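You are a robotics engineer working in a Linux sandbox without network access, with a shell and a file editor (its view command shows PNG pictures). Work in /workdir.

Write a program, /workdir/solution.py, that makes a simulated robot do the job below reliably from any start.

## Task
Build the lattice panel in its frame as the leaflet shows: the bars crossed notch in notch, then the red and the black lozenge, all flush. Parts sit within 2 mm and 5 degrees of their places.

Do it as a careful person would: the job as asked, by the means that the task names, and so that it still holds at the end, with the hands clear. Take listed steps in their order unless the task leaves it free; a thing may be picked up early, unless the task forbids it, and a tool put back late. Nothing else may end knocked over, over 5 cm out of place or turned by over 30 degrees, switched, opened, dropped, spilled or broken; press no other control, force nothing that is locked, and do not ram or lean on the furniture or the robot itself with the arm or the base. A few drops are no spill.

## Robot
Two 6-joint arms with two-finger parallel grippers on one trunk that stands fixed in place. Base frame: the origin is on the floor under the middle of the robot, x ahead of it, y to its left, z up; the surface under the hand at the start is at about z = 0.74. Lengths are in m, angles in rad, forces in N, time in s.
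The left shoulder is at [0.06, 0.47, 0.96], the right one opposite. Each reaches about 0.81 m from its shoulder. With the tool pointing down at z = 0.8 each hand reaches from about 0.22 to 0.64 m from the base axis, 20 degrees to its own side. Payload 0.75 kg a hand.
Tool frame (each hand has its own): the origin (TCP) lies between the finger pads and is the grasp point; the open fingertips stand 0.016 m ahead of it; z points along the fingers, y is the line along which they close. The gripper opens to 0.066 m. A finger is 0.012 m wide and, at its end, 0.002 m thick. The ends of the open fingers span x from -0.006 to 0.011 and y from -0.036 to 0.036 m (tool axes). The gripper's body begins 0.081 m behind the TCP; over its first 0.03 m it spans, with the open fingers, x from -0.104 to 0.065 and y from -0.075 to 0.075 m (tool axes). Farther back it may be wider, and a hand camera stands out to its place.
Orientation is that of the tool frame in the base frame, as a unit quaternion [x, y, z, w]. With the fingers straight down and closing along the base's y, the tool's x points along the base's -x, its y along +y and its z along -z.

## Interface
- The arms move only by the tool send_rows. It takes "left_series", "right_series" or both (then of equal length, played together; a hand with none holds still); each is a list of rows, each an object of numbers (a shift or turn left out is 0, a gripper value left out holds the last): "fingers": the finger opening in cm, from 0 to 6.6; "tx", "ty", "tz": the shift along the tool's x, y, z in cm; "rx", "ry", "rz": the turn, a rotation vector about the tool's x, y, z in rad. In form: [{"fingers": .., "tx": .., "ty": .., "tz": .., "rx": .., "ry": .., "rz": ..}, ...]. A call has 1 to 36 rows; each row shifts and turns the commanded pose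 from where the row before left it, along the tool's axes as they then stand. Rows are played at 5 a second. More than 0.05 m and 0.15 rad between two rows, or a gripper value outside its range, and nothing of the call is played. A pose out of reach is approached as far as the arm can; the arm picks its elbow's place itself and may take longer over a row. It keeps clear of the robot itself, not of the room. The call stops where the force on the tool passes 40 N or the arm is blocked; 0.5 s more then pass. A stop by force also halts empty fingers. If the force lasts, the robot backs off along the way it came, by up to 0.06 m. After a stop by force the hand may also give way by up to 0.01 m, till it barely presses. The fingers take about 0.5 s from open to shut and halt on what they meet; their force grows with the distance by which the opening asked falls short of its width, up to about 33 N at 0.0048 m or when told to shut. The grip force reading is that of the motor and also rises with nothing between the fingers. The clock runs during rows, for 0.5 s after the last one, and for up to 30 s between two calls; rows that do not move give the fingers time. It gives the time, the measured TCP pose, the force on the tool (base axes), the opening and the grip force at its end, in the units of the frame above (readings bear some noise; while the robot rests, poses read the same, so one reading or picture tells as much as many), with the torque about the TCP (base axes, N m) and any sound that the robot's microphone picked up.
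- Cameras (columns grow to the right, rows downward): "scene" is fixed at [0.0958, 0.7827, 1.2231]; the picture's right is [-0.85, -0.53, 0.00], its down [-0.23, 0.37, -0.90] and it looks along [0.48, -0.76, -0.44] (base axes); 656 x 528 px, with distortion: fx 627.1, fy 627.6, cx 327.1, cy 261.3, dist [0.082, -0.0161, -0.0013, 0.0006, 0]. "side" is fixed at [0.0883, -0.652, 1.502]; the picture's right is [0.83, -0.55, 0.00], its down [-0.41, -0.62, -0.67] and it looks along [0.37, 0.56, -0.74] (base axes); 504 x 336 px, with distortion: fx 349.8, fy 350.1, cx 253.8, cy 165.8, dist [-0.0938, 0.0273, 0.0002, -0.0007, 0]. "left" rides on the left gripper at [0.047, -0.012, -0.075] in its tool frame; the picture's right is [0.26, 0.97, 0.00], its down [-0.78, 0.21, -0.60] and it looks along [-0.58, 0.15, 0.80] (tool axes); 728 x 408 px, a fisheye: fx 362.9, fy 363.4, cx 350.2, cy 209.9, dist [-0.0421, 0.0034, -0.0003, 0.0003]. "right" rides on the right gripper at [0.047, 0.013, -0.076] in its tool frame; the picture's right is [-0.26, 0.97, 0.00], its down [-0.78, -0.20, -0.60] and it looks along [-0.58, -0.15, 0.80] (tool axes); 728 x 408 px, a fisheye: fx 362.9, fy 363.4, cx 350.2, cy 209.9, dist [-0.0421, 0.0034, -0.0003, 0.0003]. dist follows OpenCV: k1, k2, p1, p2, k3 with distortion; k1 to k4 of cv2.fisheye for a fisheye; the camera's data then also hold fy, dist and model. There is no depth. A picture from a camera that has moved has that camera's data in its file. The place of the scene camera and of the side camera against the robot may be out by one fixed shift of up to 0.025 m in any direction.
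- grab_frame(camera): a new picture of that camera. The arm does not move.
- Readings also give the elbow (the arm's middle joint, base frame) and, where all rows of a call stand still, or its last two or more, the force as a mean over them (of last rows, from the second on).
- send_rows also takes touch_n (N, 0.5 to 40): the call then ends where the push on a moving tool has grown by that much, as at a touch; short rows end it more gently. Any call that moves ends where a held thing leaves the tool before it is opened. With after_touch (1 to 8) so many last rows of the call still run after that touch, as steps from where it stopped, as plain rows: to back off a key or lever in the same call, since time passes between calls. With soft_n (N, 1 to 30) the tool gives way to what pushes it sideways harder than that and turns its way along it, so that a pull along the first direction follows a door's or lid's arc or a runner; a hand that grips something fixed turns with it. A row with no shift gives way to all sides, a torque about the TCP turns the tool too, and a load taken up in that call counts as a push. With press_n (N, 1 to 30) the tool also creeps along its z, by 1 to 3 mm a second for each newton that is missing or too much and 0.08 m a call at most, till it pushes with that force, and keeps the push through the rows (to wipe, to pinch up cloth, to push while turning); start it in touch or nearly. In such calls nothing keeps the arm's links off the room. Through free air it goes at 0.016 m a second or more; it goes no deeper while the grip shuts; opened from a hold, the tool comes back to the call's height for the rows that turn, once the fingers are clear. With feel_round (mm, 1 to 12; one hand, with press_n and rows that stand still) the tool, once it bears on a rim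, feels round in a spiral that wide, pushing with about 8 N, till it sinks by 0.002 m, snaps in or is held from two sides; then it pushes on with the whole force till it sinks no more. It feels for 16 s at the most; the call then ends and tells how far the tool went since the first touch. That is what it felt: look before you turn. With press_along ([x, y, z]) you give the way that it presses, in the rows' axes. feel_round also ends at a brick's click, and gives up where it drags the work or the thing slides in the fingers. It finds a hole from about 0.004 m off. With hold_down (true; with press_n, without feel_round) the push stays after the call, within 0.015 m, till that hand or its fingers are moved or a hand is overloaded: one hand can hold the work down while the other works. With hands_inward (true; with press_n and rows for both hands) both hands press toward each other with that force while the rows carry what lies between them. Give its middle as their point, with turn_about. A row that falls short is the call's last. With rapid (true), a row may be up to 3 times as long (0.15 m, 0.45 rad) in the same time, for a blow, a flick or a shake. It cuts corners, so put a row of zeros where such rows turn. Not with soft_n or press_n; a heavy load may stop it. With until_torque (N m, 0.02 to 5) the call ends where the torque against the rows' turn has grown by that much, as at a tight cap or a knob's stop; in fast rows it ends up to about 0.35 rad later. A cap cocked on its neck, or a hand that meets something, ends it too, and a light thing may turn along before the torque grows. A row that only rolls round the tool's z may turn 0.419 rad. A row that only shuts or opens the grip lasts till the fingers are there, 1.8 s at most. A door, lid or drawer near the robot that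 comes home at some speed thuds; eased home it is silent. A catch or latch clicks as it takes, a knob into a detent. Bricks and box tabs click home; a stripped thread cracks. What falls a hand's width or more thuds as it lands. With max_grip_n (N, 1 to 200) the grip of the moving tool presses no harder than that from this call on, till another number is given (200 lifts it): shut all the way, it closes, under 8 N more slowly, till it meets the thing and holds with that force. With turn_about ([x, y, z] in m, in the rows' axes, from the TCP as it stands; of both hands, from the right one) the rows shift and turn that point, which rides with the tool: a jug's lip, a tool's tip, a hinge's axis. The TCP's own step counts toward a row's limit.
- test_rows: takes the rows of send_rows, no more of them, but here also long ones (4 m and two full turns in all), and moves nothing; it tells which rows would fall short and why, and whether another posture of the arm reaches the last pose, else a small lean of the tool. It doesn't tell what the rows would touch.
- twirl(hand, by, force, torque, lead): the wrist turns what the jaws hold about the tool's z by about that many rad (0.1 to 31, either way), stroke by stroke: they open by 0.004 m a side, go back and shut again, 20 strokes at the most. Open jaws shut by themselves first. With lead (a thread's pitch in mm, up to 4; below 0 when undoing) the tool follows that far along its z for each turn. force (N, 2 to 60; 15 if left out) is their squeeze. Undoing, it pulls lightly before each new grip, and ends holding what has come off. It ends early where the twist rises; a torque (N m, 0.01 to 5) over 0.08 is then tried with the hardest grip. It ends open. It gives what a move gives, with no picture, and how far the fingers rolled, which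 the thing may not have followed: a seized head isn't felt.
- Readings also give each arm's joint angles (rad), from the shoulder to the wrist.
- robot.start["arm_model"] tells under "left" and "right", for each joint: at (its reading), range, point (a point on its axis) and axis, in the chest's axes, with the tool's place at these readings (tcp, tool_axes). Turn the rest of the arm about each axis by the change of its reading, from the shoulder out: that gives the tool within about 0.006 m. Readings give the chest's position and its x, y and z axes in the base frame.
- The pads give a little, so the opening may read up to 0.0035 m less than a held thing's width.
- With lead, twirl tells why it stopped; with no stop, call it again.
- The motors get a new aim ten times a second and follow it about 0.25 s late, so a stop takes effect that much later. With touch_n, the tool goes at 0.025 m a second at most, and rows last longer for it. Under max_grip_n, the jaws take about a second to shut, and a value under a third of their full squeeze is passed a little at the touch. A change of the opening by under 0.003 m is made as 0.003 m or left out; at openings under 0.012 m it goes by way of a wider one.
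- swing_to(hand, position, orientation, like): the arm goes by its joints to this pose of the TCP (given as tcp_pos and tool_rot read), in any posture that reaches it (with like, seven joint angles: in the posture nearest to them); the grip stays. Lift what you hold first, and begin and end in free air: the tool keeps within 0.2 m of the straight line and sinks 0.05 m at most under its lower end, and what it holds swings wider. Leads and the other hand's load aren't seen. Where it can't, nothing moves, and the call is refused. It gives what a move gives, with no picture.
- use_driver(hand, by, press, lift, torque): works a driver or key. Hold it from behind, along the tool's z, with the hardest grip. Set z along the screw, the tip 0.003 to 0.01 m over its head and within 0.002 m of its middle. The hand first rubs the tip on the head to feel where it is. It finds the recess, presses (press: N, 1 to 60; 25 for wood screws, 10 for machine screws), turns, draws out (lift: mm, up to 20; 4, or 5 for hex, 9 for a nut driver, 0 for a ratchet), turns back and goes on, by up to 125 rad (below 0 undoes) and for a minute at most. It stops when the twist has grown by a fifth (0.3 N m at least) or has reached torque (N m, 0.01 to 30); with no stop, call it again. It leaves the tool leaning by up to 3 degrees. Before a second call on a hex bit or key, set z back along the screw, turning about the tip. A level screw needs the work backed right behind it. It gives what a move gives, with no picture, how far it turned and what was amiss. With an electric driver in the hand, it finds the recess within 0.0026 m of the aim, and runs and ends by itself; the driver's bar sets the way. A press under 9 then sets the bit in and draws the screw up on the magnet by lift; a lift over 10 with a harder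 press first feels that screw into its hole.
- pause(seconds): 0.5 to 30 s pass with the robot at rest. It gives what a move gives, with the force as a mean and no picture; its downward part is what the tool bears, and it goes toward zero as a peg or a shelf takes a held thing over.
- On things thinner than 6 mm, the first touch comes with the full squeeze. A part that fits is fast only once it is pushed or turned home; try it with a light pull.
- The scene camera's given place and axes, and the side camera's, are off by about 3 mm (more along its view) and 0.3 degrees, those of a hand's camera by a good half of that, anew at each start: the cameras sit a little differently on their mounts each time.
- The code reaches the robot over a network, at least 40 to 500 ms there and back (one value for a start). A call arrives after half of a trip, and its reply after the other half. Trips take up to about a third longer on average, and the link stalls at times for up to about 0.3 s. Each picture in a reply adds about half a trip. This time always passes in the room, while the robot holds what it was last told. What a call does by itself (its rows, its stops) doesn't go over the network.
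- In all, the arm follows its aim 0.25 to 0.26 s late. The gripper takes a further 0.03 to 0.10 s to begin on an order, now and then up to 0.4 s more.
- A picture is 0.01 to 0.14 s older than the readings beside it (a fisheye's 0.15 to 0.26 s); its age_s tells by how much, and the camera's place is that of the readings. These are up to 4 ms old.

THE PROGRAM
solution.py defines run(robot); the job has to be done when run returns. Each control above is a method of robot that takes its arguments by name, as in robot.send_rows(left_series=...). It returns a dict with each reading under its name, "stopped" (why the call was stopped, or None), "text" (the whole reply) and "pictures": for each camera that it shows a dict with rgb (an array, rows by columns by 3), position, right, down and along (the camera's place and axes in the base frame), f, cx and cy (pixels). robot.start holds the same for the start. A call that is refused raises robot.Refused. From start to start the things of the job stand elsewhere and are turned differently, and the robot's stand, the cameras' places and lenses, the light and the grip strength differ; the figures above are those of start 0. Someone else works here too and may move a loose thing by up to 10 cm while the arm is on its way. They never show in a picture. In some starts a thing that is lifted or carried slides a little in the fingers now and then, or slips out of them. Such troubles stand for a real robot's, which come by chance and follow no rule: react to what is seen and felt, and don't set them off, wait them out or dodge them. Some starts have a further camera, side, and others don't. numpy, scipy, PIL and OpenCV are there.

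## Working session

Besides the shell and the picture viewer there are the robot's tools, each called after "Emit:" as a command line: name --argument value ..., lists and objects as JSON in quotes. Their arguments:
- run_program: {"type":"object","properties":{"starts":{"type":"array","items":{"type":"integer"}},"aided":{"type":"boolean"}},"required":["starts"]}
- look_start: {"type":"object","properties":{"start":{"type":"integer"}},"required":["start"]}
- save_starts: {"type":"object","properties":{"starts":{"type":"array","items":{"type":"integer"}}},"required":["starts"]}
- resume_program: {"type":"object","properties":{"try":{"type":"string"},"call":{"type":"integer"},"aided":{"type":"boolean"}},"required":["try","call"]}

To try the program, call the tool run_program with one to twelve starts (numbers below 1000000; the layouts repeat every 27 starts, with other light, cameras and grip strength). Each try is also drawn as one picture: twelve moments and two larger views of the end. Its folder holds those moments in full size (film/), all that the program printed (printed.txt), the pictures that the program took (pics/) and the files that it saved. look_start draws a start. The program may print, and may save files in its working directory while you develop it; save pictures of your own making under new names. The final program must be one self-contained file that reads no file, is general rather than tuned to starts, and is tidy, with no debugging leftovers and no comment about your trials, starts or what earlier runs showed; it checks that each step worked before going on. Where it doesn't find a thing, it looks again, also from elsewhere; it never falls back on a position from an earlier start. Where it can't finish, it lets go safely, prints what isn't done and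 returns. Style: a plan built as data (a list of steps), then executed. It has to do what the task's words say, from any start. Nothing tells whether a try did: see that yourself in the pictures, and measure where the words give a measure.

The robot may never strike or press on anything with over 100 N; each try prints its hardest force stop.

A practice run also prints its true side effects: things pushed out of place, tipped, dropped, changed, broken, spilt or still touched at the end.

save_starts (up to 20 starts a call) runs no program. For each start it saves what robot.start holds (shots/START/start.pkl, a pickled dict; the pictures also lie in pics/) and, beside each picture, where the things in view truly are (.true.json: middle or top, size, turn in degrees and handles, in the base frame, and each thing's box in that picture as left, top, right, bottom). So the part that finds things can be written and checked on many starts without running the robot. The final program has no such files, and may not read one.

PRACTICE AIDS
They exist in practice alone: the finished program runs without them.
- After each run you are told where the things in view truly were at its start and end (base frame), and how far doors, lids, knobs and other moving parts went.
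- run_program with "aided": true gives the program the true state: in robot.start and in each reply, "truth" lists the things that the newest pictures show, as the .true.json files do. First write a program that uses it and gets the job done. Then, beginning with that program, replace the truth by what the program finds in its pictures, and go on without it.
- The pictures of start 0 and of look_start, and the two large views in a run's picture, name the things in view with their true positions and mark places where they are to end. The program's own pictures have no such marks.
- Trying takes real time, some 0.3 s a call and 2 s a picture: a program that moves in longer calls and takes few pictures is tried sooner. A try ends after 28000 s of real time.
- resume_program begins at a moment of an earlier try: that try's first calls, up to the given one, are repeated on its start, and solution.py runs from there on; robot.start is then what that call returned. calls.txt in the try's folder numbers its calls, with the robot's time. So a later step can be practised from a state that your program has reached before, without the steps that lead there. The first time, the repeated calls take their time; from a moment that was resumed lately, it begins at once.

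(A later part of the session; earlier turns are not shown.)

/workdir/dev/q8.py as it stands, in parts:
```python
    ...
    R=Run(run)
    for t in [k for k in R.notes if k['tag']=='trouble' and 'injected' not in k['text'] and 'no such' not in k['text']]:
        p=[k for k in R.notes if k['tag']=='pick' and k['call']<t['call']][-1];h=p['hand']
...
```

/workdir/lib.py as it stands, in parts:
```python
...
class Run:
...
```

Emit:
run_program --starts '[202,203,204,206,209,211,213,215,216,219,223,226]' --aided true

```text
start 202: the program ran to its end; ended at 1434 s after 784 calls; force stops 0; side effects: none; picture: runs/031_start202/film.png
truly, at the start (base frame, m): 
truly, at the end (base frame, m): 
fit lower bar 2: injected drop
fit lower bar 3: the bar does not sit flush
fit upper bar 1: injected drop
fit black slat 4: injected drop
The panel is built.
real 2346 cpu 180 calls 784

start 203: the program ran to its end; ended at 2125 s after 1025 calls; force stops 0; side effects: none; picture: runs/031_start203/film.png
truly, at the start (base frame, m): lattice frame middle [0.498, -0.007, 0.752], turned -94.0 degrees; notched lattice bar middle [0.491, 0.379, 0.756], turned 9.0 degrees; notched lattice bar middle [0.496, 0.346, 0.756], turned 9.0 degrees; notched lattice bar middle [0.502, 0.312, 0.756], turned 9.0 degrees; notched lattice bar middle [0.507, 0.278, 0.756], turned 9.0 degrees; notched lattice bar middle [0.512, 0.245, 0.756], turned 9.0 degrees; notched lattice bar middle [0.518, 0.211, 0.756], turned 9.0 degrees; red lacquered slat middle [0.408, -0.249, 0.755], turned 0.0 degrees; red lacquered slat middle [0.417, -0.171, 0.749], turned -179.0 degrees; red lacquered slat middle [0.674, -0.191, 0.749], turned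 -159.0 degrees; red lacquered slat middle [0.355, -0.467, 0.749], turned -55.0 degrees; black lacquered slat middle [0.52, -0.482, 0.749], turned -109.0 degrees; black lacquered slat middle [0.292, -0.373, 0.749], turned -53.0 degrees; black lacquered slat middle [0.592, -0.198, 0.743], turned -113.0 degrees; black lacquered slat middle [0.422, -0.47, 0.749], turned -44.0 degrees; black lacquered slat middle [0.66, -0.277, 0.749], turned 46.0 degrees
truly, at the end (base frame, m): 
fit upper bar 1: injected drop
fit red slat 1: injected drop
fit red slat 4: injected drop
fit black slat 1: injected drop
fit black slat 1: the right hand has no proper hold of the black slat
fit black slat 1: the fingers came down on something by the black slat
fit black slat 1: the right hand has no proper hold of the black slat
fit black slat 1: the right hand has no proper hold of the black slat
fit black slat 1: the fingers came down on something by the black slat
The panel is built.
real 3463 cpu 240 calls 1025

start 204: the program ran to its end; ended at 1482 s after 685 calls; force stops 0; side effects: none; picture: runs/031_start204/film.png
truly, at the start (base frame, m): 
truly, at the end (base frame, m): lattice frame middle [0.426, 0.129, 0.752], turned 179.0 degrees; notched lattice bar middle [0.488, 0.473, 0.756], turned -10.0 degrees; notched lattice bar middle [0.483, 0.44, 0.756], turned -10.0 degrees; notched lattice bar middle [0.435, 0.111, 0.774], turned -2.0 degrees; notched lattice bar middle [0.368, 0.13, 0.754], turned -91.0 degrees; notched lattice bar middle [0.484, 0.127, 0.754], turned -91.0 degrees; notched lattice bar middle [0.426, 0.128, 0.754], turned -91.0 degrees; red lacquered slat middle [0.408, -0.149, 0.755], turned 0.0 degrees; red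 lacquered slat middle [0.289, -0.286, 0.749], turned -108.0 degrees; red lacquered slat middle [0.602, -0.25, 0.749], turned -73.0 degrees; red lacquered slat middle [0.641, -0.311, 0.749], turned 3.0 degrees; black lacquered slat middle [0.291, -0.168, 0.749], turned -124.0 degrees; black lacquered slat middle [0.328, -0.299, 0.749], turned 98.0 degrees; black lacquered slat middle [0.596, -0.087, 0.749], turned 38.0 degrees; black lacquered slat middle [0.332, -0.158, 0.749], turned 90.0 degrees; black lacquered slat middle [0.469, -0.386, 0.749], turned -109.0 degrees
bring the frame within reach: the hand missed the frame's rail
fit lower bar 1: injected drop
fit lower bar 1: the left hand has no proper hold of the bar
fit upper bar 1: injected drop
fit upper bar 1: the left hand has no proper hold of the bar
fit upper bar 1: the left hand has no proper hold of the bar
fit upper bar 1: the left hand has no proper hold of the bar
fit upper bar 1: the part cannot be taken
fit upper bar 1: the part cannot be taken
fit upper bar 1: the part cannot be taken
Not done: fit upper bar 1, fit upper bar 2, fit upper bar 3, fit red slat 1, fit red slat 2, fit red slat 3, fit red slat 4, fit black slat 1, fit black slat 2, fit black slat 3, fit black slat 4, fit black slat 5, fit black slat 6, fit black slat 7, fit black slat 8, put the frame back
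put the frame back: the left hand has no proper hold of the bar
real 2197 cpu 274 calls 685

start 206: the program ran to its end; ended at 1212 s after 629 calls; force stops 0; side effects: none; picture: runs/031_start206/film.png
truly, at the start (base frame, m): lattice frame middle [0.518, 0.06, 0.752], turned -93.0 degrees; notched lattice bar middle [0.46, 0.415, 0.756], turned 0.0 degrees; notched lattice bar middle [0.46, 0.381, 0.756], turned 0.0 degrees; notched lattice bar middle [0.46, 0.347, 0.756], turned 0.0 degrees; notched lattice bar middle [0.46, 0.313, 0.756], turned 0.0 degrees; notched lattice bar middle [0.46, 0.279, 0.756], turned 0.0 degrees; notched lattice bar middle [0.466, 0.489, 0.75], turned -176.0 degrees; red lacquered slat middle [0.467, -0.426, 0.749], turned -38.0 degrees; red lacquered slat middle [0.408, -0.301, 0.755], turned 0.0 degrees; red lacquered slat middle [0.604, -0.139, 0.749], turned -54.0 degrees; red lacquered slat middle [0.608, -0.25, 0.749], turned 109.0 degrees; black lacquered slat middle [0.288, 0.064, 0.749], turned -106.0 degrees; black lacquered slat middle [0.314, -0.216, 0.749], turned 143.0 degrees; black lacquered slat middle [0.408, -0.267, 0.755], turned 0.0 degrees; black lacquered slat middle [0.623, -0.34, 0.749], turned -120.0 degrees; black lacquered slat middle [0.426, -0.118, 0.749], turned -10.0 degrees
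truly, at the end (base frame, m): lattice frame middle [0.502, 0.063, 0.752], turned -90.0 degrees; notched lattice bar middle [0.502, 0.062, 0.754], turned 0.0 degrees; notched lattice bar middle [0.502, 0.121, 0.754], turned 0.0 degrees; notched lattice bar middle [0.502, 0.005, 0.754], turned 0.0 degrees; notched lattice bar middle [0.56, 0.063, 0.754], turned -90.0 degrees; notched lattice bar middle [0.444, 0.063, 0.754], turned -90.0 degrees; notched lattice bar middle [0.502, 0.063, 0.754], turned 90.0 degrees; red lacquered slat middle [0.531, 0.092, 0.753], turned -44.0 degrees; red lacquered slat middle [0.473, 0.033, 0.753], turned -45.0 degrees; red lacquered slat middle [0.473, 0.091, 0.753], turned 45.0 degrees; red lacquered slat middle [0.531, 0.033, 0.753], turned -135.0 degrees; black lacquered slat middle [0.589, 0.092, 0.753], turned -45.0 degrees; black lacquered slat middle [0.53, 0.15, 0.753], turned -45.0 degrees; black lacquered slat middle [0.473, 0.15, 0.753], turned -135.0 degrees; black lacquered slat middle [0.589, 0.034, 0.753], turned -135.0 degrees; black lacquered slat middle [0.415, 0.033, 0.753], turned -45.0 degrees
fit red slat 3: injected drop
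fit black slat 1: injected drop
The panel is built.
real 1807 cpu 94 calls 629

start 209: the program ran to its end; ended at 1359 s after 763 calls; force stops 0; side effects: none; picture: runs/031_start209/film.png
truly, at the start (base frame, m): lattice frame middle [0.472, 0.095, 0.752], turned -91.0 degrees; notched lattice bar middle [0.509, 0.489, 0.756], turned -20.0 degrees; notched lattice bar middle [0.498, 0.457, 0.756], turned -20.0 degrees; notched lattice bar middle [0.486, 0.425, 0.756], turned -20.0 degrees; notched lattice bar middle [0.475, 0.393, 0.756], turned -20.0 degrees; notched lattice bar middle [0.463, 0.361, 0.756], turned -20.0 degrees; notched lattice bar middle [0.451, 0.329, 0.756], turned -20.0 degrees; red lacquered slat middle [0.408, -0.149, 0.755], turned 0.0 degrees; red lacquered slat middle [0.491, -0.07, 0.743], turned 170.0 degrees; red lacquered slat middle [0.667, -0.199, 0.749], turned -104.0 degrees; red lacquered slat middle [0.286, -0.297, 0.749], turned -67.0 degrees; black lacquered slat middle [0.307, -0.177, 0.749], turned -109.0 degrees; black lacquered slat middle [0.528, -0.352, 0.749], turned -27.0 degrees; black lacquered slat middle [0.308, -0.017, 0.749], turned -76.0 degrees; black lacquered slat middle [0.625, -0.09, 0.749], turned 66.0 degrees; black lacquered slat middle [0.512, -0.115, 0.755], turned 0.0 degrees
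truly, at the end (base frame, m): 
fit upper bar 3: injected drop
fit red slat 2: injected drop
fit black slat 2: injected drop
fit black slat 8: injected drop
The panel is built.
real 2115 cpu 162 calls 763

start 211: the program ran to its end; ended at 1832 s after 918 calls; force stops 0; side effects: none; picture: runs/031_start211/film.png
truly, at the start (base frame, m): lattice frame middle [0.468, 0.164, 0.752], turned -90.0 degrees; notched lattice bar middle [0.562, 0.527, 0.756], turned -3.0 degrees; notched lattice bar middle [0.56, 0.493, 0.756], turned -3.0 degrees; notched lattice bar middle [0.558, 0.459, 0.756], turned -3.0 degrees; notched lattice bar middle [0.556, 0.425, 0.756], turned -3.0 degrees; notched lattice bar middle [0.554, 0.391, 0.756], turned -3.0 degrees; notched lattice bar middle [0.552, 0.357, 0.756], turned -3.0 degrees; red lacquered slat middle [0.62, -0.069, 0.749], turned -115.0 degrees; red lacquered slat middle [0.37, -0.329, 0.749], turned 20.0 degrees; red lacquered slat middle [0.294, 0.043, 0.749], turned 65.0 degrees; red lacquered slat middle [0.316, -0.14, 0.749], turned -16.0 degrees; black lacquered slat middle [0.421, 0.0, 0.749], turned 169.0 degrees; black lacquered slat middle [0.318, -0.287, 0.749], turned 2.0 degrees; black lacquered slat middle [0.629, -0.322, 0.749], turned 56.0 degrees; black lacquered slat middle [0.443, -0.274, 0.743], turned 179.0 degrees; black lacquered slat middle [0.639, -0.183, 0.749], turned 111.0 degrees
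truly, at the end (base frame, m): 
fit lower bar 1: injected drop
fit red slat 4: injected drop
fit red slat 4: the fingers came down on something by the red slat
fit red slat 4: a red slat is not where it was
fit black slat 1: a black slat is not where it was
fit black slat 4: injected drop
The panel is built.
real 2841 cpu 213 calls 918

start 213: the program ran to its end; ended at 1624 s after 842 calls; force stops 0; side effects: none; picture: runs/031_start213/film.png
truly, at the start (base frame, m): lattice frame middle [0.538, -0.03, 0.752], turned -90.0 degrees; notched lattice bar middle [0.562, 0.337, 0.756], turned 9.0 degrees; notched lattice bar middle [0.568, 0.303, 0.756], turned 9.0 degrees; notched lattice bar middle [0.574, 0.27, 0.756], turned 9.0 degrees; notched lattice bar middle [0.579, 0.236, 0.756], turned 9.0 degrees; notched lattice bar middle [0.585, 0.203, 0.756], turned 9.0 degrees; notched lattice bar middle [0.59, 0.169, 0.756], turned 9.0 degrees; red lacquered slat middle [0.358, -0.14, 0.749], turned 24.0 degrees; red lacquered slat middle [0.669, -0.254, 0.749], turned 12.0 degrees; red lacquered slat middle [0.606, -0.516, 0.749], turned 115.0 degrees; red lacquered slat middle [0.661, -0.302, 0.749], turned -4.0 degrees; black lacquered slat middle [0.458, -0.265, 0.755], turned 0.0 degrees; black lacquered slat middle [0.537, -0.23, 0.749], turned -177.0 degrees; black lacquered slat middle [0.375, -0.362, 0.749], turned 47.0 degrees; black lacquered slat middle [0.421, -0.551, 0.749], turned 36.0 degrees; black lacquered slat middle [0.657, -0.396, 0.749], turned 141.0 degrees
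truly, at the end (base frame, m): 
bring the frame within reach: injected drop
fit lower bar 2: injected drop
fit upper bar 1: injected drop
fit upper bar 3: injected drop
fit red slat 1: injected drop
fit black slat 2: injected drop
The panel is built.
real 2620 cpu 211 calls 842

start 215: the program ran to its end; ended at 2194 s after 1101 calls; force stops 0; side effects: none; picture: runs/031_start215/film.png
truly, at the start (base frame, m): lattice frame middle [0.545, -0.043, 0.752], turned -88.0 degrees; notched lattice bar middle [0.614, 0.335, 0.756], turned -1.0 degrees; notched lattice bar middle [0.614, 0.301, 0.756], turned -1.0 degrees; notched lattice bar middle [0.613, 0.267, 0.756], turned -1.0 degrees; notched lattice bar middle [0.649, 0.439, 0.75], turned 3.0 degrees; notched lattice bar middle [0.612, 0.199, 0.756], turned -1.0 degrees; notched lattice bar middle [0.611, 0.165, 0.756], turned -1.0 degrees; red lacquered slat middle [0.518, -0.553, 0.749], turned -18.0 degrees; red lacquered slat middle [0.422, -0.225, 0.749], turned 27.0 degrees; red lacquered slat middle [0.733, -0.285, 0.749], turned 69.0 degrees; red lacquered slat middle [0.41, -0.436, 0.749], turned -50.0 degrees; black lacquered slat middle [0.508, -0.265, 0.755], turned 0.0 degrees; black lacquered slat middle [0.51, -0.502, 0.749], turned -24.0 degrees; black lacquered slat middle [0.388, -0.334, 0.749], turned -103.0 degrees; black lacquered slat middle [0.508, -0.435, 0.755], turned 0.0 degrees; black lacquered slat middle [0.781, -0.397, 0.749], turned 40.0 degrees
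truly, at the end (base frame, m): 
fit lower bar 3: injected drop
fit upper bar 1: injected drop
fit upper bar 3: injected drop
fit black slat 2: injected drop
fit black slat 3: injected drop
fit black slat 7: injected drop
fit black slat 8: a black slat is not where it was
The panel is built.
real 3689 cpu 248 calls 1101

start 216: the program ran to its end; ended at 1452 s after 761 calls; force stops 0; side effects: none; picture: runs/031_start216/film.png
truly, at the start (base frame, m): lattice frame middle [0.483, 0.0, 0.752], turned -88.0 degrees; notched lattice bar middle [0.458, 0.359, 0.756], turned -4.0 degrees; notched lattice bar middle [0.456, 0.325, 0.756], turned -4.0 degrees; notched lattice bar middle [0.454, 0.291, 0.756], turned -4.0 degrees; notched lattice bar middle [0.451, 0.257, 0.756], turned -4.0 degrees; notched lattice bar middle [0.565, 0.425, 0.75], turned 179.0 degrees; notched lattice bar middle [0.447, 0.189, 0.756], turned -4.0 degrees; red lacquered slat middle [0.361, -0.271, 0.749], turned -69.0 degrees; red lacquered slat middle [0.673, -0.252, 0.749], turned -112.0 degrees; red lacquered slat middle [0.562, -0.283, 0.755], turned 0.0 degrees; red lacquered slat middle [0.562, -0.385, 0.755], turned 0.0 degrees; black lacquered slat middle [0.368, -0.424, 0.749], turned -74.0 degrees; black lacquered slat middle [0.458, -0.283, 0.755], turned 0.0 degrees; black lacquered slat middle [0.376, -0.194, 0.749], turned 34.0 degrees; black lacquered slat middle [0.443, -0.435, 0.749], turned 145.0 degrees; black lacquered slat middle [0.624, -0.163, 0.749], turned 180.0 degrees
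truly, at the end (base frame, m): lattice frame middle [0.464, -0.005, 0.752], turned -88.0 degrees; notched lattice bar middle [0.464, -0.005, 0.754], turned 2.0 degrees; notched lattice bar middle [0.462, 0.053, 0.754], turned 2.0 degrees; notched lattice bar middle [0.465, -0.063, 0.754], turned 2.0 degrees; notched lattice bar middle [0.464, -0.005, 0.754], turned -88.0 degrees; notched lattice bar middle [0.522, -0.003, 0.754], turned 92.0 degrees; notched lattice bar middle [0.406, -0.007, 0.754], turned -88.0 degrees; red lacquered slat middle [0.492, 0.025, 0.753], turned 137.0 degrees; red lacquered slat middle [0.434, 0.023, 0.753], turned -133.0 degrees; red lacquered slat middle [0.494, -0.033, 0.753], turned 47.0 degrees; red lacquered slat middle [0.436, -0.035, 0.753], turned 137.0 degrees; black lacquered slat middle [0.437, -0.093, 0.753], turned -43.0 degrees; black lacquered slat middle [0.432, 0.081, 0.753], turned 47.0 degrees; black lacquered slat middle [0.55, 0.027, 0.753], turned 137.0 degrees; black lacquered slat middle [0.377, -0.036, 0.753], turned 137.0 degrees; black lacquered slat middle [0.552, -0.032, 0.753], turned -133.0 degrees
fit lower bar 1: injected drop
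fit red slat 2: injected drop
fit black slat 2: injected drop
fit black slat 6: injected drop
The panel is built.
real 2253 cpu 140 calls 761

start 219: the program ran to its end; ended at 1507 s after 812 calls; force stops 0; side effects: none; picture: runs/031_start219/film.png
truly, at the start (base frame, m): lattice frame middle [0.491, 0.094, 0.752], turned -89.0 degrees; notched lattice bar middle [0.434, 0.455, 0.756], turned 2.0 degrees; notched lattice bar middle [0.435, 0.421, 0.756], turned 2.0 degrees; notched lattice bar middle [0.436, 0.387, 0.756], turned 2.0 degrees; notched lattice bar middle [0.437, 0.353, 0.756], turned 2.0 degrees; notched lattice bar middle [0.438, 0.319, 0.756], turned 2.0 degrees; notched lattice bar middle [0.439, 0.285, 0.756], turned 2.0 degrees; red lacquered slat middle [0.3, -0.276, 0.749], turned 84.0 degrees; red lacquered slat middle [0.637, -0.317, 0.749], turned 178.0 degrees; red lacquered slat middle [0.512, -0.183, 0.755], turned 0.0 degrees; red lacquered slat middle [0.707, -0.211, 0.749], turned -48.0 degrees; black lacquered slat middle [0.523, -0.384, 0.749], turned -45.0 degrees; black lacquered slat middle [0.308, -0.157, 0.749], turned -71.0 degrees; black lacquered slat middle [0.573, -0.064, 0.749], turned 172.0 degrees; black lacquered slat middle [0.408, -0.285, 0.755], turned 0.0 degrees; black lacquered slat middle [0.512, -0.115, 0.755], turned 0.0 degrees
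truly, at the end (base frame, m): lattice frame middle [0.486, 0.091, 0.752], turned -89.0 degrees; notched lattice bar middle [0.487, 0.091, 0.754], turned 1.0 degrees; notched lattice bar middle [0.486, 0.149, 0.754], turned 1.0 degrees; notched lattice bar middle [0.488, 0.033, 0.754], turned 1.0 degrees; notched lattice bar middle [0.545, 0.092, 0.754], turned -89.0 degrees; notched lattice bar middle [0.487, 0.091, 0.754], turned -89.0 degrees; notched lattice bar middle [0.429, 0.09, 0.754], turned -89.0 degrees; red lacquered slat middle [0.515, 0.121, 0.753], turned -44.0 degrees; red lacquered slat middle [0.458, 0.061, 0.753], turned -44.0 degrees; red lacquered slat middle [0.457, 0.119, 0.753], turned 46.0 degrees; red lacquered slat middle [0.516, 0.063, 0.753], turned 46.0 degrees; black lacquered slat middle [0.459, 0.003, 0.753], turned -44.0 degrees; black lacquered slat middle [0.514, 0.178, 0.753], turned -44.0 degrees; black lacquered slat middle [0.456, 0.177, 0.753], turned -134.0 degrees; black lacquered slat middle [0.399, 0.117, 0.753], turned 46.0 degrees; black lacquered slat middle [0.574, 0.064, 0.753], turned 46.0 degrees
fit red slat 2: injected drop
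fit red slat 2: the right hand has no proper hold of the red slat
fit red slat 2: the right hand has no proper hold of the red slat
fit red slat 2: the right hand has no proper hold of the red slat
fit red slat 2: the right hand has no proper hold of the red slat
The panel is built.
real 2491 cpu 164 calls 812

start 223: the program ran to its end; ended at 1475 s after 786 calls; force stops 0; side effects: none; picture: runs/031_start223/film.png
truly, at the start (base frame, m): lattice frame middle [0.487, 0.007, 0.752], turned -90.0 degrees; notched lattice bar middle [0.415, 0.366, 0.756], turned -10.0 degrees; notched lattice bar middle [0.409, 0.332, 0.756], turned -10.0 degrees; notched lattice bar middle [0.404, 0.299, 0.756], turned -10.0 degrees; notched lattice bar middle [0.398, 0.265, 0.756], turned -10.0 degrees; notched lattice bar middle [0.392, 0.232, 0.756], turned -10.0 degrees; notched lattice bar middle [0.387, 0.198, 0.756], turned -10.0 degrees; red lacquered slat middle [0.301, -0.354, 0.749], turned 106.0 degrees; red lacquered slat middle [0.656, -0.175, 0.749], turned -89.0 degrees; red lacquered slat middle [0.512, -0.283, 0.755], turned 0.0 degrees; red lacquered slat middle [0.512, -0.385, 0.755], turned 0.0 degrees; black lacquered slat middle [0.473, -0.485, 0.749], turned 127.0 degrees; black lacquered slat middle [0.291, -0.136, 0.749], turned -60.0 degrees; black lacquered slat middle [0.303, -0.251, 0.749], turned 25.0 degrees; black lacquered slat middle [0.377, -0.455, 0.749], turned 140.0 degrees; black lacquered slat middle [0.617, -0.4, 0.749], turned -44.0 degrees
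truly, at the end (base frame, m): 
fit upper bar 1: injected drop
fit upper bar 2: injected drop
fit upper bar 3: injected drop
fit black slat 2: injected drop
fit black slat 4: injected drop
The panel is built.
real 2351 cpu 181 calls 786

start 226: the program ran to its end; ended at 1441 s after 810 calls; force stops 0; side effects: none; picture: runs/031_start226/film.png
truly, at the start (base frame, m): lattice frame middle [0.465, 0.107, 0.752], turned 95.0 degrees; notched lattice bar middle [0.465, 0.506, 0.756], turned 18.0 degrees; notched lattice bar middle [0.476, 0.474, 0.756], turned 18.0 degrees; notched lattice bar middle [0.486, 0.441, 0.756], turned 18.0 degrees; notched lattice bar middle [0.497, 0.409, 0.756], turned 18.0 degrees; notched lattice bar middle [0.508, 0.377, 0.756], turned 18.0 degrees; notched lattice bar middle [0.518, 0.344, 0.756], turned 18.0 degrees; red lacquered slat middle [0.468, -0.064, 0.749], turned 169.0 degrees; red lacquered slat middle [0.306, -0.199, 0.749], turned 55.0 degrees; red lacquered slat middle [0.512, -0.183, 0.755], turned 0.0 degrees; red lacquered slat middle [0.669, -0.204, 0.749], turned -143.0 degrees; black lacquered slat middle [0.408, -0.115, 0.755], turned 0.0 degrees; black lacquered slat middle [0.408, -0.183, 0.755], turned 0.0 degrees; black lacquered slat middle [0.352, -0.063, 0.749], turned -9.0 degrees; black lacquered slat middle [0.379, -0.354, 0.749], turned 165.0 degrees; black lacquered slat middle [0.579, -0.09, 0.749], turned 157.0 degrees
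truly, at the end (base frame, m): 
fit upper bar 1: injected drop
fit red slat 1: injected drop
fit red slat 3: injected drop
fit red slat 4: a red slat is not where it was
fit black slat 7: injected drop
The panel is built.
real 2283 cpu 171 calls 810
```

```bash
cd /workdir && ./r dev/ev.py '031_*' && W=330 ./r dev/h1.py '031_start20[234]' ; W=500 ./r dev/h1.py '031_start21[19]'
```

```text
031_start202 15 seen; oldest 778 of 784 max xy 1.2 z -0.0 yaw 1 tilt 0 frame moved 4 mm 0 deg missing [14, 16, 17]
031_start203 15 seen; oldest 1019 of 1025 max xy 1.0 z -0.0 yaw 0 tilt 0 frame moved 17 mm -1 deg missing [10, 13, 15]
031_start204 3 seen; oldest 685 of 685 max xy 1.0 z -0.0 yaw 0 tilt 0 frame moved 1 mm 0 deg missing [3, 4, 5, 6, 7, 8, 9, 10, 11, 12, 13, 14, 15, 16, 17]
031_start206 15 seen; oldest 629 of 629 max xy 1.0 z -0.0 yaw 1 tilt 0 frame moved 16 mm 3 deg missing [12, 15, 17]
031_start209 15 seen; oldest 757 of 763 max xy 1.0 z -0.0 yaw 1 tilt 0 frame moved 16 mm -0 deg missing [13, 14, 15]
031_start211 15 seen; oldest 913 of 918 max xy 1.4 z -0.0 yaw 1 tilt 3 frame moved 20 mm 0 deg missing [12, 14, 15]
031_start213 15 seen; oldest 836 of 842 max xy 0.9 z 0.5 yaw 1 tilt 0 frame moved 22 mm -3 deg missing [11, 14, 15]
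031_start215 15 seen; oldest 1095 of 1101 max xy 1.6 z -0.0 yaw 1 tilt 0 frame moved 18 mm 1 deg missing [14, 15, 16]
031_start216 15 seen; oldest 761 of 761 max xy 1.5 z -0.0 yaw 0 tilt 0 frame moved 20 mm -0 deg missing [11, 15, 17]
031_start219 15 seen; oldest 812 of 812 max xy 1.6 z -0.0 yaw 0 tilt 0 frame moved 6 mm 0 deg missing [10, 13, 15]
031_start223 15 seen; oldest 780 of 786 max xy 1.4 z -0.0 yaw 0 tilt 1 frame moved 16 mm 0 deg missing [10, 14, 16]
031_start226 15 seen; oldest 804 of 810 max xy 1.9 z -0.0 yaw 1 tilt 0 frame moved 16 mm -1 deg missing [10, 12, 13]
031_start202 
  62: Pl12/5 89 h91 I1 !!71 injected drop!! T59 
  162: Pr29/15 90 Pr29/15 49 Pr29/15 62 Pr29/15 63 h58 h69 OFFERED h47 I2 h52 D h52 Pl-12/0 59 h67 I2 h76 24 13 5 5 s5 s5 [48 -4.9 15.0] PRESS3.4 [49 -7.4 16.8] PRESS2.4 [47 -7.0 16.3] !!243 the bar does not sit flush!! T63 
  310: Pl-12/25 87 h99 I3 !!319 injected drop!! T64 
  372: Pl17/5 88 h100 I4 h86 25 15 13 s10 s1 -1 [66 0.0 0.4] 
  392: Pl-12/10 90 h98 I5 h84 23 15 12 s7 2 s0 [64 -0.1 -0.3] 
  466: Pr-1/10 65 h100 I8 h89 26 17 7 1 s0 [78 0.4 1.0] 
  485: Pr-1/5 65 h91 I9 h86 27 17 25 12 5 1 s1 [78 -0.5 0.2] 
  594: Pr-1/0 74 h79 I13 !!603 injected drop!! T72 
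  741: Pr-1/20 58 h85 I16 h95 25 13 9 s0 -1 [76 -0.8 0.2] 
  761: Pr-1/0 78 h100 I17 h90 24 14 5 2 s2 s1 [80 0.1 0.3]
031_start203 DRAG 
  110: Pl-12/15 88 h96 I3 !!119 injected drop!! T61 
  168: Pl-12/15 80 h91 I3 h98 23 13 13 s4 0 [67 0.0 0.3] 
  223: Pr-1/5 77 h69 Drail h100 Pl1/0 73 h82 I6 !!249 injected drop!! T73 
  353: Pr-1/25 77 h95 I9 !!362 injected drop!! T68 
  449: Pr1/0 68 h91 D !!459 injected drop!! T69 
  508: Pr-27/30 65 !!516 the right hand has no proper hold of the black slat!! T71 
  566: Pr-18/25 53 !!570 the fingers came down on something by the black slat!! 
  611: Pr-27/35 33 !!617 the right hand has no proper hold of the black slat!! T69 
  667: Pr-27/30 47 !!675 the right hand has no proper hold of the black slat!! T69 
  725: Pr-16/0 77 !!730 the fingers came down on something by the black slat!! 
031_start204 DRAG !!49 the hand missed the frame's rail!! 
  89: Pl12/0 84 h97 I0 !!99 injected drop!! T49 
  150: Pl12/20 54 !!155 the left hand has no proper hold of the bar!! T66 
  291: Pl17/0 80 h100 I3 !!300 injected drop!! T40 
  349: Pl-29/15 57 Pl-29/15 53 !!363 the left hand has no proper hold of the bar!! T35 
  412: Pl-29/5 56 Pl-29/10 55 Pl-29/5 59 !!428 the left hand has no proper hold of the bar!! T36 
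  477: Pl-29/10 52 Pl-29/30 65 !!490 the left hand has no proper hold of the bar!! T37 
  539: Pl-29/10 51 Pl-14/0 62 Pl-29/15 61 Pl-29/10 52 Pl-14/0 62 Pl-29/15 58 !!552 the part cannot be taken!! 
  592: Pl-29/10 54 Pl-14/0 58 Pl-29/15 61 Pl-29/10 52 Pl-14/0 62 Pl-29/15 60 !!605 the part cannot be taken!! 
  645: Pl-29/10 52 Pl-14/0 64 Pl-29/15 60 Pl-29/10 51 Pl-14/0 62 Pl-29/15 56 !!658 the part cannot be taken!! Pl-14/0 58 Pl-29/0 62 Pl-29/0 60 !!678 the left hand has no proper hold of the bar!!
031_start211 DRAG 
  56: Pl12/0 92 h100 I0 !!65 injected drop!! T55 
  208: Pl12/15 91 h100 I5 h95 26 13 6 2 s2 s2 [71 -0.1 -0.2] 
  317: Pr-6/35 79 h100 D h38 Pl1/0 80 h92 I9 !!344 injected drop!! T71 
  392: Pl18/10 74 !!402 the fingers came down on something by the red slat!! 
  442: Pr-18/15 1 !!444 a red slat is not where it was!! T74 
  542: Pl1/10 62R! !!544 a black slat is not where it was!! T72 
  685: Pr-1/10 62 h85 D h100 Pl-1/0 70 h94 I13 !!712 injected drop!! T65 
  869: 79 SLIDE T74 Pr-18/5 76 h100 h97 OFFERED h100 I17 h68 25 13 4 0 [79 0.4 0.4]
031_start219 Pl1/0 66 h92 D h92 Pr1/35 64 h100 D h98 DRAG 
  88: Pl-12/0 91 h100 I0 h96 26 16 8 8 s8 s1 [67 -0.2 -0.4] 
  235: Pr1/10 79 h100 I7 !!245 injected drop!! T78 
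  294: Pr18/15 74 !!305 the right hand has no proper hold of the red slat!! T78 
  354: Pr18/5 75 !!365 the right hand has no proper hold of the red slat!! T80 
  414: Pr-18/30 75 !!425 the right hand has no proper hold of the red slat!! T79 
  474: Pr-18/15 74 !!485 the right hand has no proper hold of the red slat!! T79 
  585: Pr-1/15 85R! Pr1/33 79 h100(-1,-1|7) I8 h100 25 14 4 -1 [78 -0.1 0.2] 
  752: Pr4/35 68 h30 I16 h30 26 18 22 14 8 6 s3 s3 [77 -0.2 0.3] 
  775: Pr-1/10 77 h100 I17 h95 24 17 9 s6 5 s4 s-2 [80 0.5 1.1] DRAG
```

```bash
cd /workdir && ./r dev/q8.py 031_start219 031_start203 031_start211 031_start204; cat > dev/tmp.py <<'EOF'
from ev import *
for d in sorted(glob.glob('runs/031_*')):
    R=Run(os.path.basename(d))
    for n in R.notes:
        if n['tag']=='eased' and n['flat']:
            p=[k for k in R.notes if k['tag']=='pick' and k['call']<n['call']][-1]
            T=[(round(k['at'],1),round(k['bearing'])) for k in R.notes if k['tag']=='touch' and p['call']<k['call']<=n['call']]
            h=p['hand']
            w=[round(R.calls[c]['out'][h+'_grip_width']*1000,1) for c in range(n['call'],n['call']+2) if h+'_grip_width' in R.calls[c]['out']]
            f=[round(R.calls[c]['out'][h+'_wrist_force'][2],0) for c in range(n['call']-1,n['call']+1) if h+'_grip_width' in R.calls[c]['out']]
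            print(d[14:],n['call'],p['kind'],'z%.0f'%(p['place'][2,3]*1000),T[-3:],'eased at %.1f'%n['at'],f,w)
EOF
cp v/a.png /tmp/a.png; ./r dev/tmp.py; cp /tmp/a.png v/a.png
```

```text
031_start219 305 the right hand has no proper hold of the | pick 294 right [ 555. -199.  755.] -180 tip [18.  -0.  -2.2] lean -15 twist 0 cost 10.0 open 34
   loose [ 554.8 -199.6  755.2] -179 (1, 1) 0.74 truth [([0.551, -0.197, 0.754], -179.0, 90)]
    [(1.7, 34.0), (2.3, 34.0), (1.9, 34.0), (1.3, 34.0), (-1.1, 34.0), (0.4, 34.0), (1.8, 34.0), (-1.6, 34.0), (-2.3, 24.8)] [np.float64(-1.6)]
031_start219 365 the right hand has no proper hold of the | pick 354 right [ 557. -201.  755.] -180 tip [18.  -0.  -2.5] lean -5 twist 0 cost 9.6 open 34
   loose [ 557.5 -201.1  755.1] -179 (1, 1) 0.75 truth [([0.553, -0.198, 0.754], -179.0, 90)]
    [(1.2, 33.7), (1.9, 33.7), (1.2, 33.7), (1.2, 33.7), (1.9, 33.7), (1.1, 33.7), (2.5, 33.7), (-1.0, 33.7), (-1.8, 24.8)] [np.float64(-1.0)]
031_start219 425 the right hand has no proper hold of the | pick 414 right [ 557. -203.  755.] 0 tip [-18.  -0.  -1.] lean 30 twist nan cost 10.9 open 34
   loose [ 556.1 -203.7  755. ] 1 (1, 1) 0.75 truth [([0.553, -0.201, 0.754], -179.0, 90)]
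    [(1.5, 33.7), (1.5, 33.7), (1.4, 33.7), (1.3, 33.7), (1.1, 33.7), (2.2, 33.7), (4.8, 33.7), (-1.2, 33.7), (-3.4, 24.8)] [np.float64(-0.1)]
031_start219 485 the right hand has no proper hold of the | pick 474 right [ 554. -206.  755.] -1 tip [-18.    0.   -2.2] lean 15 twist 0 cost 12.1 open 34
   loose [ 554.3 -206.8  755.4] 0 (1, 1) 0.74 truth [([0.551, -0.204, 0.754], -180.0, 90)]
    [(1.9, 33.7), (2.4, 33.7), (1.4, 33.7), (1.7, 33.7), (2.5, 33.7), (2.6, 33.7), (1.9, 33.7), (-0.5, 33.7), (-2.5, 24.8)] [np.float64(-0.6)]
031_start203 516 the right hand has no proper hold of the | pick 508 right [ 269. -270.  743.] 96 tip [-27.  -0.  -1.] lean 30 twist 0 cost 16.5 open 42
   loose [ 269.  -271.5  743.1] 95 (1, 1) 0.65 truth []
    [(2.7, 42.0), (3.1, 42.0), (2.9, 41.8), (10.8, 42.0), (-2.4, 42.0), (-2.4, 0.0)] [np.float64(2.0)]
031_start203 570 the fingers came down on something by th | pick 566 right [ 275. -266.  742.] 105 tip [-18.    0.   -1.4] lean 25 twist nan cost 9.9 open 42
   loose [ 276.1 -266.9  742.1] 105 (1, 1) 0.53 truth [([0.296, -0.25, 0.743], 107.0, 90)]
    [(1.5, 42.0), (18.4, 41.5)] [np.float64(6.4)]
031_start203 617 the right hand has no proper hold of the | pick 611 right [ 276. -267.  742.] 105 tip [-27.   -0.   -0.6] lean 35 twist 0 cost 17.2 open 42
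   loose [ 276.7 -266.6  741.9] 104 (1, 1) 0.33 truth []
    [(1.7, 42.0), (11.0, 42.7), (-3.3, 42.0), (-3.7, 0.0)] [np.float64(3.5)]
031_start203 675 the right hand has no proper hold of the | pick 667 right [ 281. -261.  743.] 115 tip [-27.   0.  -1.] lean 30 twist nan cost 21.8 open 42
   loose [ 285.5 -262.   743.7] 110 (1, 1) 0.47 truth [([0.303, -0.245, 0.743], 111.0, 90)]
    [(1.4, 42.0), (2.2, 42.0), (6.8, 41.8), (-3.3, 42.0), (-2.7, 0.0)] [np.float64(2.2)]
031_start203 730 the fingers came down on something by th | pick 725 right [ 289. -256.  743.] 123 tip [-16.    0.   -2.5] lean 0 twist 0 cost 18.9 open 42
   loose [ 289.1 -255.4  743.1] 123 (1, 1) 0.77 truth [([0.309, -0.241, 0.743], 123.0, 90)]
    [(1.8, 41.5), (10.2, 41.0), (13.3, 41.0)] [np.float64(4.1)]
031_start211 402 the fingers came down on something by th | pick 392 left [334.   7. 742.] 141 tip [18.  -0.  -2.5] lean -10 twist 0 cost 8.7 open 34
   loose [335.    7.5 741.6] 142 (1, 1) 0.74 truth [([0.328, 0.009, 0.743], -38.0, 90)]
    [(1.2, 34.0), (8.2, 34.0), (6.7, 34.0), (9.8, 34.0), (13.5, 34.0), (15.0, 34.0), (12.5, 34.0)] [np.float64(7.2)]
031_start211 444 a red slat is not where it was | pick 442 right [335.   8. 742.] 142 tip [-18.   -0.   -2.2] lean 15 twist 0 cost 8.7 open 42
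   loose [335.2   7.6 741.6] 142 (1, 1) 0.01 truth []
    [] []
031_start211 544 a black slat is not where it was | pick 542 left [425.  -2. 749.] 169 tip [ 1. -0. -5.] lean -10 twist nan cost 0.1 open 30
   loose [432.3  -7.2 743.5] 169 (0, 1) 0.62 truth []
    [] []
202 131 bar z761 [(np.float64(-2.2), 1), (np.float64(-1.6), 1), (np.float64(-1.6), 0)] eased at -1.5 [-1.0, -1.0] [18.7, 18.7]
202 179 bar z744 [(np.float64(0.5), 2), (np.float64(-0.5), 2), (np.float64(-0.3), 2)] eased at -0.4 [-2.0, -1.0] [18.7, 18.7]
202 660 black z744 [(np.float64(1.4), 2), (np.float64(0.6), 1), (np.float64(-0.3), 6)] eased at 0.7 [-3.0, 0.0] [17.6, 17.6]
203 423 red z762 [(np.float64(-1.6), -1), (np.float64(-0.6), -3), (np.float64(-1.0), -1)] eased at 3.5 [-1.0, 0.0] [17.8, 17.8]
203 515 black z743 [(np.float64(2.3), 3), (np.float64(2.0), 3), (np.float64(2.0), 11)] eased at 4.4 [-2.0, -2.0] [0.0, 0.0]
203 616 black z742 [(np.float64(3.7), 11)] eased at 5.9 [-3.0, -4.0] [0.0, 0.0]
203 674 black z743 [(np.float64(3.2), 2), (np.float64(2.5), 7)] eased at 4.5 [-3.0, -3.0] [0.0, 0.0]
203 777 black z743 [(np.float64(2.3), 2), (np.float64(1.7), 7)] eased at 4.5 [-3.0, 0.0] [17.8, 17.8]
203 934 black z743 [(np.float64(1.2), 2), (np.float64(3.0), -3), (np.float64(0.1), 7)] eased at 1.8 [-3.0, -0.0] [17.8, 17.8]
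203 967 black z744 [(np.float64(4.6), 1), (np.float64(4.3), 1), (np.float64(-0.1), 8)] eased at 0.2 [-0.0, 1.0] [17.8, 17.8]
203 986 black z743 [(np.float64(1.2), 1), (np.float64(2.1), 2), (np.float64(0.0), 8)] eased at 0.2 [-1.0, 0.0] [17.8, 17.8]
204 214 bar z768 [(np.float64(-3.4), 0), (np.float64(2.4), 1), (np.float64(0.0), 1)] eased at -0.1 [-1.0, 0.0] [18.9, 18.9]
204 362 bar z768 [(np.float64(1.0), 0), (np.float64(1.0), 1), (np.float64(-0.4), 0)] eased at 0.1 [-2.0, -2.0] [0.0, 15.0]
204 427 bar z768 [(np.float64(0.1), 0), (np.float64(-0.3), 1), (np.float64(-1.9), 0)] eased at -0.6 [-2.0, -1.0] [0.0, 15.0]
204 489 bar z768 [(np.float64(0.3), 1), (np.float64(0.0), 1), (np.float64(-2.0), 2)] eased at -1.6 [-1.0, -2.0] [0.0, 15.0]
204 677 bar z768 [(np.float64(0.2), 1), (np.float64(-0.4), 1), (np.float64(-0.4), 2)] eased at -0.2 [-3.0, -2.0] [0.0, 15.0]
206 303 red z744 [(np.float64(1.8), 4), (np.float64(1.7), 4), (np.float64(1.6), 5)] eased at 1.6 [1.0, 1.0] [18.3, 18.3]
206 324 red z744 [(np.float64(0.9), 2), (np.float64(2.0), 1), (np.float64(0.7), 2)] eased at 1.2 [-1.0, 1.0] [17.9, 17.9]
206 362 red z743 [(np.float64(1.0), 3), (np.float64(1.0), 2), (np.float64(1.0), 4)] eased at 1.0 [2.0, 1.0] [17.9, 17.9]
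209 403 red z744 [(np.float64(1.4), 0), (np.float64(1.2), 2), (np.float64(1.5), 2)] eased at 1.3 [-2.0, 1.0] [17.9, 17.9]
211 502 red z742 [(np.float64(2.2), 2), (np.float64(2.2), 2), (np.float64(2.1), 6)] eased at 2.1 [-2.0, -0.0] [18.0, 18.0]
211 891 black z743 [(np.float64(1.7), 3), (np.float64(3.1), 1), (np.float64(1.7), 6)] eased at 4.2 [-2.0, -0.0] [18.0, 18.0]
213 199 bar z768 [(np.float64(0.1), 1), (np.float64(-0.0), -2), (np.float64(-3.2), -1)] eased at -0.5 [-2.0, -0.0] [18.7, 18.7]
213 311 bar z770 [(np.float64(0.8), 1), (np.float64(-1.4), 1), (np.float64(-2.0), 0)] eased at -2.3 [-2.0, -1.0] [18.7, 18.7]
213 499 red z763 [(np.float64(4.2), 5), (np.float64(4.0), 8), (np.float64(3.8), 11)] eased at 4.3 [3.0, 1.0] [18.0, 18.0]
215 310 bar z767 [(np.float64(-0.5), 2), (np.float64(-1.8), 1), (np.float64(-3.2), 1)] eased at -2.2 [-2.0, -0.0] [18.9, 18.9]
215 479 bar z758 [(np.float64(0.5), 1), (np.float64(-1.6), 0), (np.float64(-1.9), 1)] eased at 0.2 [-2.0, 0.0] [18.9, 18.9]
215 498 bar z744 [(np.float64(1.2), 2), (np.float64(0.9), 1), (np.float64(0.6), 9)] eased at 2.0 [-1.0, 0.0] [18.9, 18.9]
215 1047 black z740 [(np.float64(4.5), 3), (np.float64(4.4), 6), (np.float64(4.2), 10)] eased at 4.5 [-1.0, 1.0] [17.7, 17.7]
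216 326 red z743 [(np.float64(2.1), 1), (np.float64(1.8), 0), (np.float64(0.9), 7)] eased at 1.0 [1.0, 0.0] [17.8, 17.8]
216 510 black z764 [(np.float64(0.1), 2), (np.float64(-1.5), 1), (np.float64(-2.2), 1)] eased at -0.6 [-1.0, 1.0] [17.8, 17.8]
216 663 black z761 [(np.float64(3.8), 0), (np.float64(3.7), 7), (np.float64(3.5), 10)] eased at 3.6 [-0.0, 0.0] [17.8, 17.8]
216 722 black z743 [(np.float64(0.6), 2), (np.float64(0.5), 5), (np.float64(0.5), 7)] eased at 1.4 [-2.0, 0.0] [17.8, 17.8]
219 304 red z755 [(np.float64(-0.6), -1), (np.float64(-0.5), 0), (np.float64(-1.6), 2)] eased at -1.3 [-2.0, -2.0] [24.8, 24.8]
219 364 red z755 [(np.float64(1.5), 2), (np.float64(-0.9), 1), (np.float64(-1.0), 2)] eased at -0.1 [-1.0, -2.0] [24.8, 24.8]
219 424 red z755 [(np.float64(0.1), 1), (np.float64(0.0), 2), (np.float64(-0.1), 5)] eased at -0.0 [-1.0, -3.0] [24.8, 24.8]
219 484 red z755 [(np.float64(-0.6), 2), (np.float64(-0.6), 3), (np.float64(-0.6), 2)] eased at -0.0 [-0.0, -2.0] [24.8, 24.8]
219 545 red z755 [(np.float64(1.4), 1), (np.float64(-0.7), -2), (np.float64(-0.4), -3)] eased at 2.0 [-2.0, 0.0] [18.0, 18.0]
219 615 red z753 [(np.float64(1.1), 1), (np.float64(0.6), 2), (np.float64(0.5), 8)] eased at 0.6 [-3.0, -0.0] [18.0, 18.0]
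223 350 bar z766 [(np.float64(0.3), 0), (np.float64(-0.8), 2), (np.float64(-2.9), 2)] eased at -3.7 [-2.0, -0.0] [18.9, 18.9]
226 178 bar z758 [(np.float64(-0.3), 2), (np.float64(-2.2), 2), (np.float64(-2.8), -1)] eased at -0.9 [-3.0, -0.0] [19.0, 19.0]
226 327 red z763 [(np.float64(0.5), 1), (np.float64(-1.0), 1), (np.float64(-1.2), 3)] eased at -0.4 [-1.0, -1.0] [17.9, 17.9]
226 526 red z743 [(np.float64(0.9), 1), (np.float64(2.4), -2), (np.float64(0.1), 6)] eased at 0.9 [-3.0, 0.0] [17.9, 17.9]/workdir/dev/q8.py:9: RuntimeWarning: invalid value encountered in arccos
  print(run,t['call'],t['text'][:40],'| pick',p['call'],h,(p['place'][:3,3]*1000).round(),round(yaw_of(p['place'])/DEG),'tip',(carry(p['grip'],TIP)*1000).round(1),'lean',round(np.degrees(np.arctan2(p['grip'][0,2],-p['grip'][2,2]))),'twist %.0f'%np.degrees(np.arccos(abs(p['grip'][1,1]))),'cost %.1f open %.0f'%(p['cost'],p['opening']*1000))
Traceback (most recent call last):
  File "/workdir/dev/q8.py", line 7, in <module>
    p=[k for k in R.notes if k['tag']=='pick' and k['call']<t['call']][-1];h=p['hand']
      ~~~~~~~~~~~~~~~~~~~~~~~~~~~~~~~~~~~~~~~~~~~~~~~~~~~~~~~~~~~~~~~~^^^^
IndexError: list index out of range
cp: cannot stat 'v/a.png': No such file or directory
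cp: cannot stat '/tmp/a.png': No such file or directory
```

View /workdir/v/a.png

```text
The path /workdir/v/a.png does not exist. Please provide a valid path.
```

```bash
cd /workdir && sed -i "s/and 'no such' not in k\['text'\]\]/and 'no such' not in k['text'] and 'rail' not in k['text']]/; s/np.arccos(abs(p\['grip'\]\[1,1\]))/np.arccos(min(1,abs(p['grip'][1,1])))/" dev/q8.py && ./r dev/q8.py 031_start219 031_start203 031_start211 031_start204 | tail -22
```

```text
    [(1.9, 14.7), (0.7, 14.7), (0.8, 0.0)] [np.float64(2.4)]
031_start204 363 the left hand has no proper hold of the  | pick 352 left [437. 251. 768.] 179 tip [-29.   -0.   -2.7] lean 15 twist 0 cost 9.4 open 30
   loose [438.  251.6 768.5] 179 (3, 3) 0.53 truth []
    [(-2.7, 30.6), (1.5, 30.6), (0.8, 30.6), (0.7, 30.6), (0.4, 30.6), (1.1, 30.6), (0.1, 30.6), (-1.5, 30.6), (-1.7, 0.0)] [np.float64(-0.4)]
031_start204 428 the left hand has no proper hold of the  | pick 417 left [437. 252. 768.] 179 tip [-29.   0.  -3.] lean 5 twist 0 cost 9.8 open 30
   loose [437.2 251.3 768.2] 179 (3, 3) 0.59 truth []
    [(-2.1, 30.0), (0.7, 30.0), (1.1, 30.0), (1.2, 30.0), (0.3, 30.0), (0.6, 30.0), (0.5, 30.0), (-2.0, 30.0), (-1.1, 0.0)] [np.float64(-1.9)]
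031_start204 490 the left hand has no proper hold of the  | pick 479 left [438. 251. 768.] 178 tip [-29.    0.   -1.5] lean 30 twist 0 cost 10.5 open 30
   loose [436.4 254.4 767.7] 179 (3, 3) 0.65 truth []
    [(-1.6, 29.7), (1.0, 29.7), (0.9, 29.7), (1.3, 29.7), (1.0, 29.7), (1.1, 29.7), (1.6, 29.7), (-1.3, 29.7), (-2.5, 0.0)] [np.float64(-2.0)]
031_start204 552 the part cannot be taken | pick 550 left [421. 251. 768.] 179 tip [-29.   -0.   -2.7] lean 15 twist 0 cost 9.4 open 30
   loose [428.7 251.7 767.9] 179 (3, 3) 0.58 truth []
    [] []
031_start204 605 the part cannot be taken | pick 603 left [421. 251. 768.] 179 tip [-29.    0.   -2.7] lean 15 twist 0 cost 9.4 open 30
   loose [428.8 251.8 767.8] 179 (3, 3) 0.6 truth []
    [] []
031_start204 658 the part cannot be taken | pick 656 left [421. 251. 768.] 179 tip [-29.   -0.   -2.7] lean 15 twist 0 cost 9.4 open 30
   loose [429.  251.5 768.1] 179 (3, 3) 0.56 truth []
    [] []
031_start204 678 the left hand has no proper hold of the  | pick 667 left [410. 251. 768.] 179 tip [-29.   0.  -3.] lean 0 twist 0 cost 0.0 open 30
   loose [409.9 251.2 768.1] 179 (3, 3) 0.6 truth []
    [(0.0, 30.0), (1.7, 30.0), (1.1, 30.0), (-2.0, 30.0), (1.4, 30.0), (0.9, 30.0), (2.0, 30.0), (-3.3, 30.0), (-2.1, 0.0)] [np.float64(-0.4)]
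```

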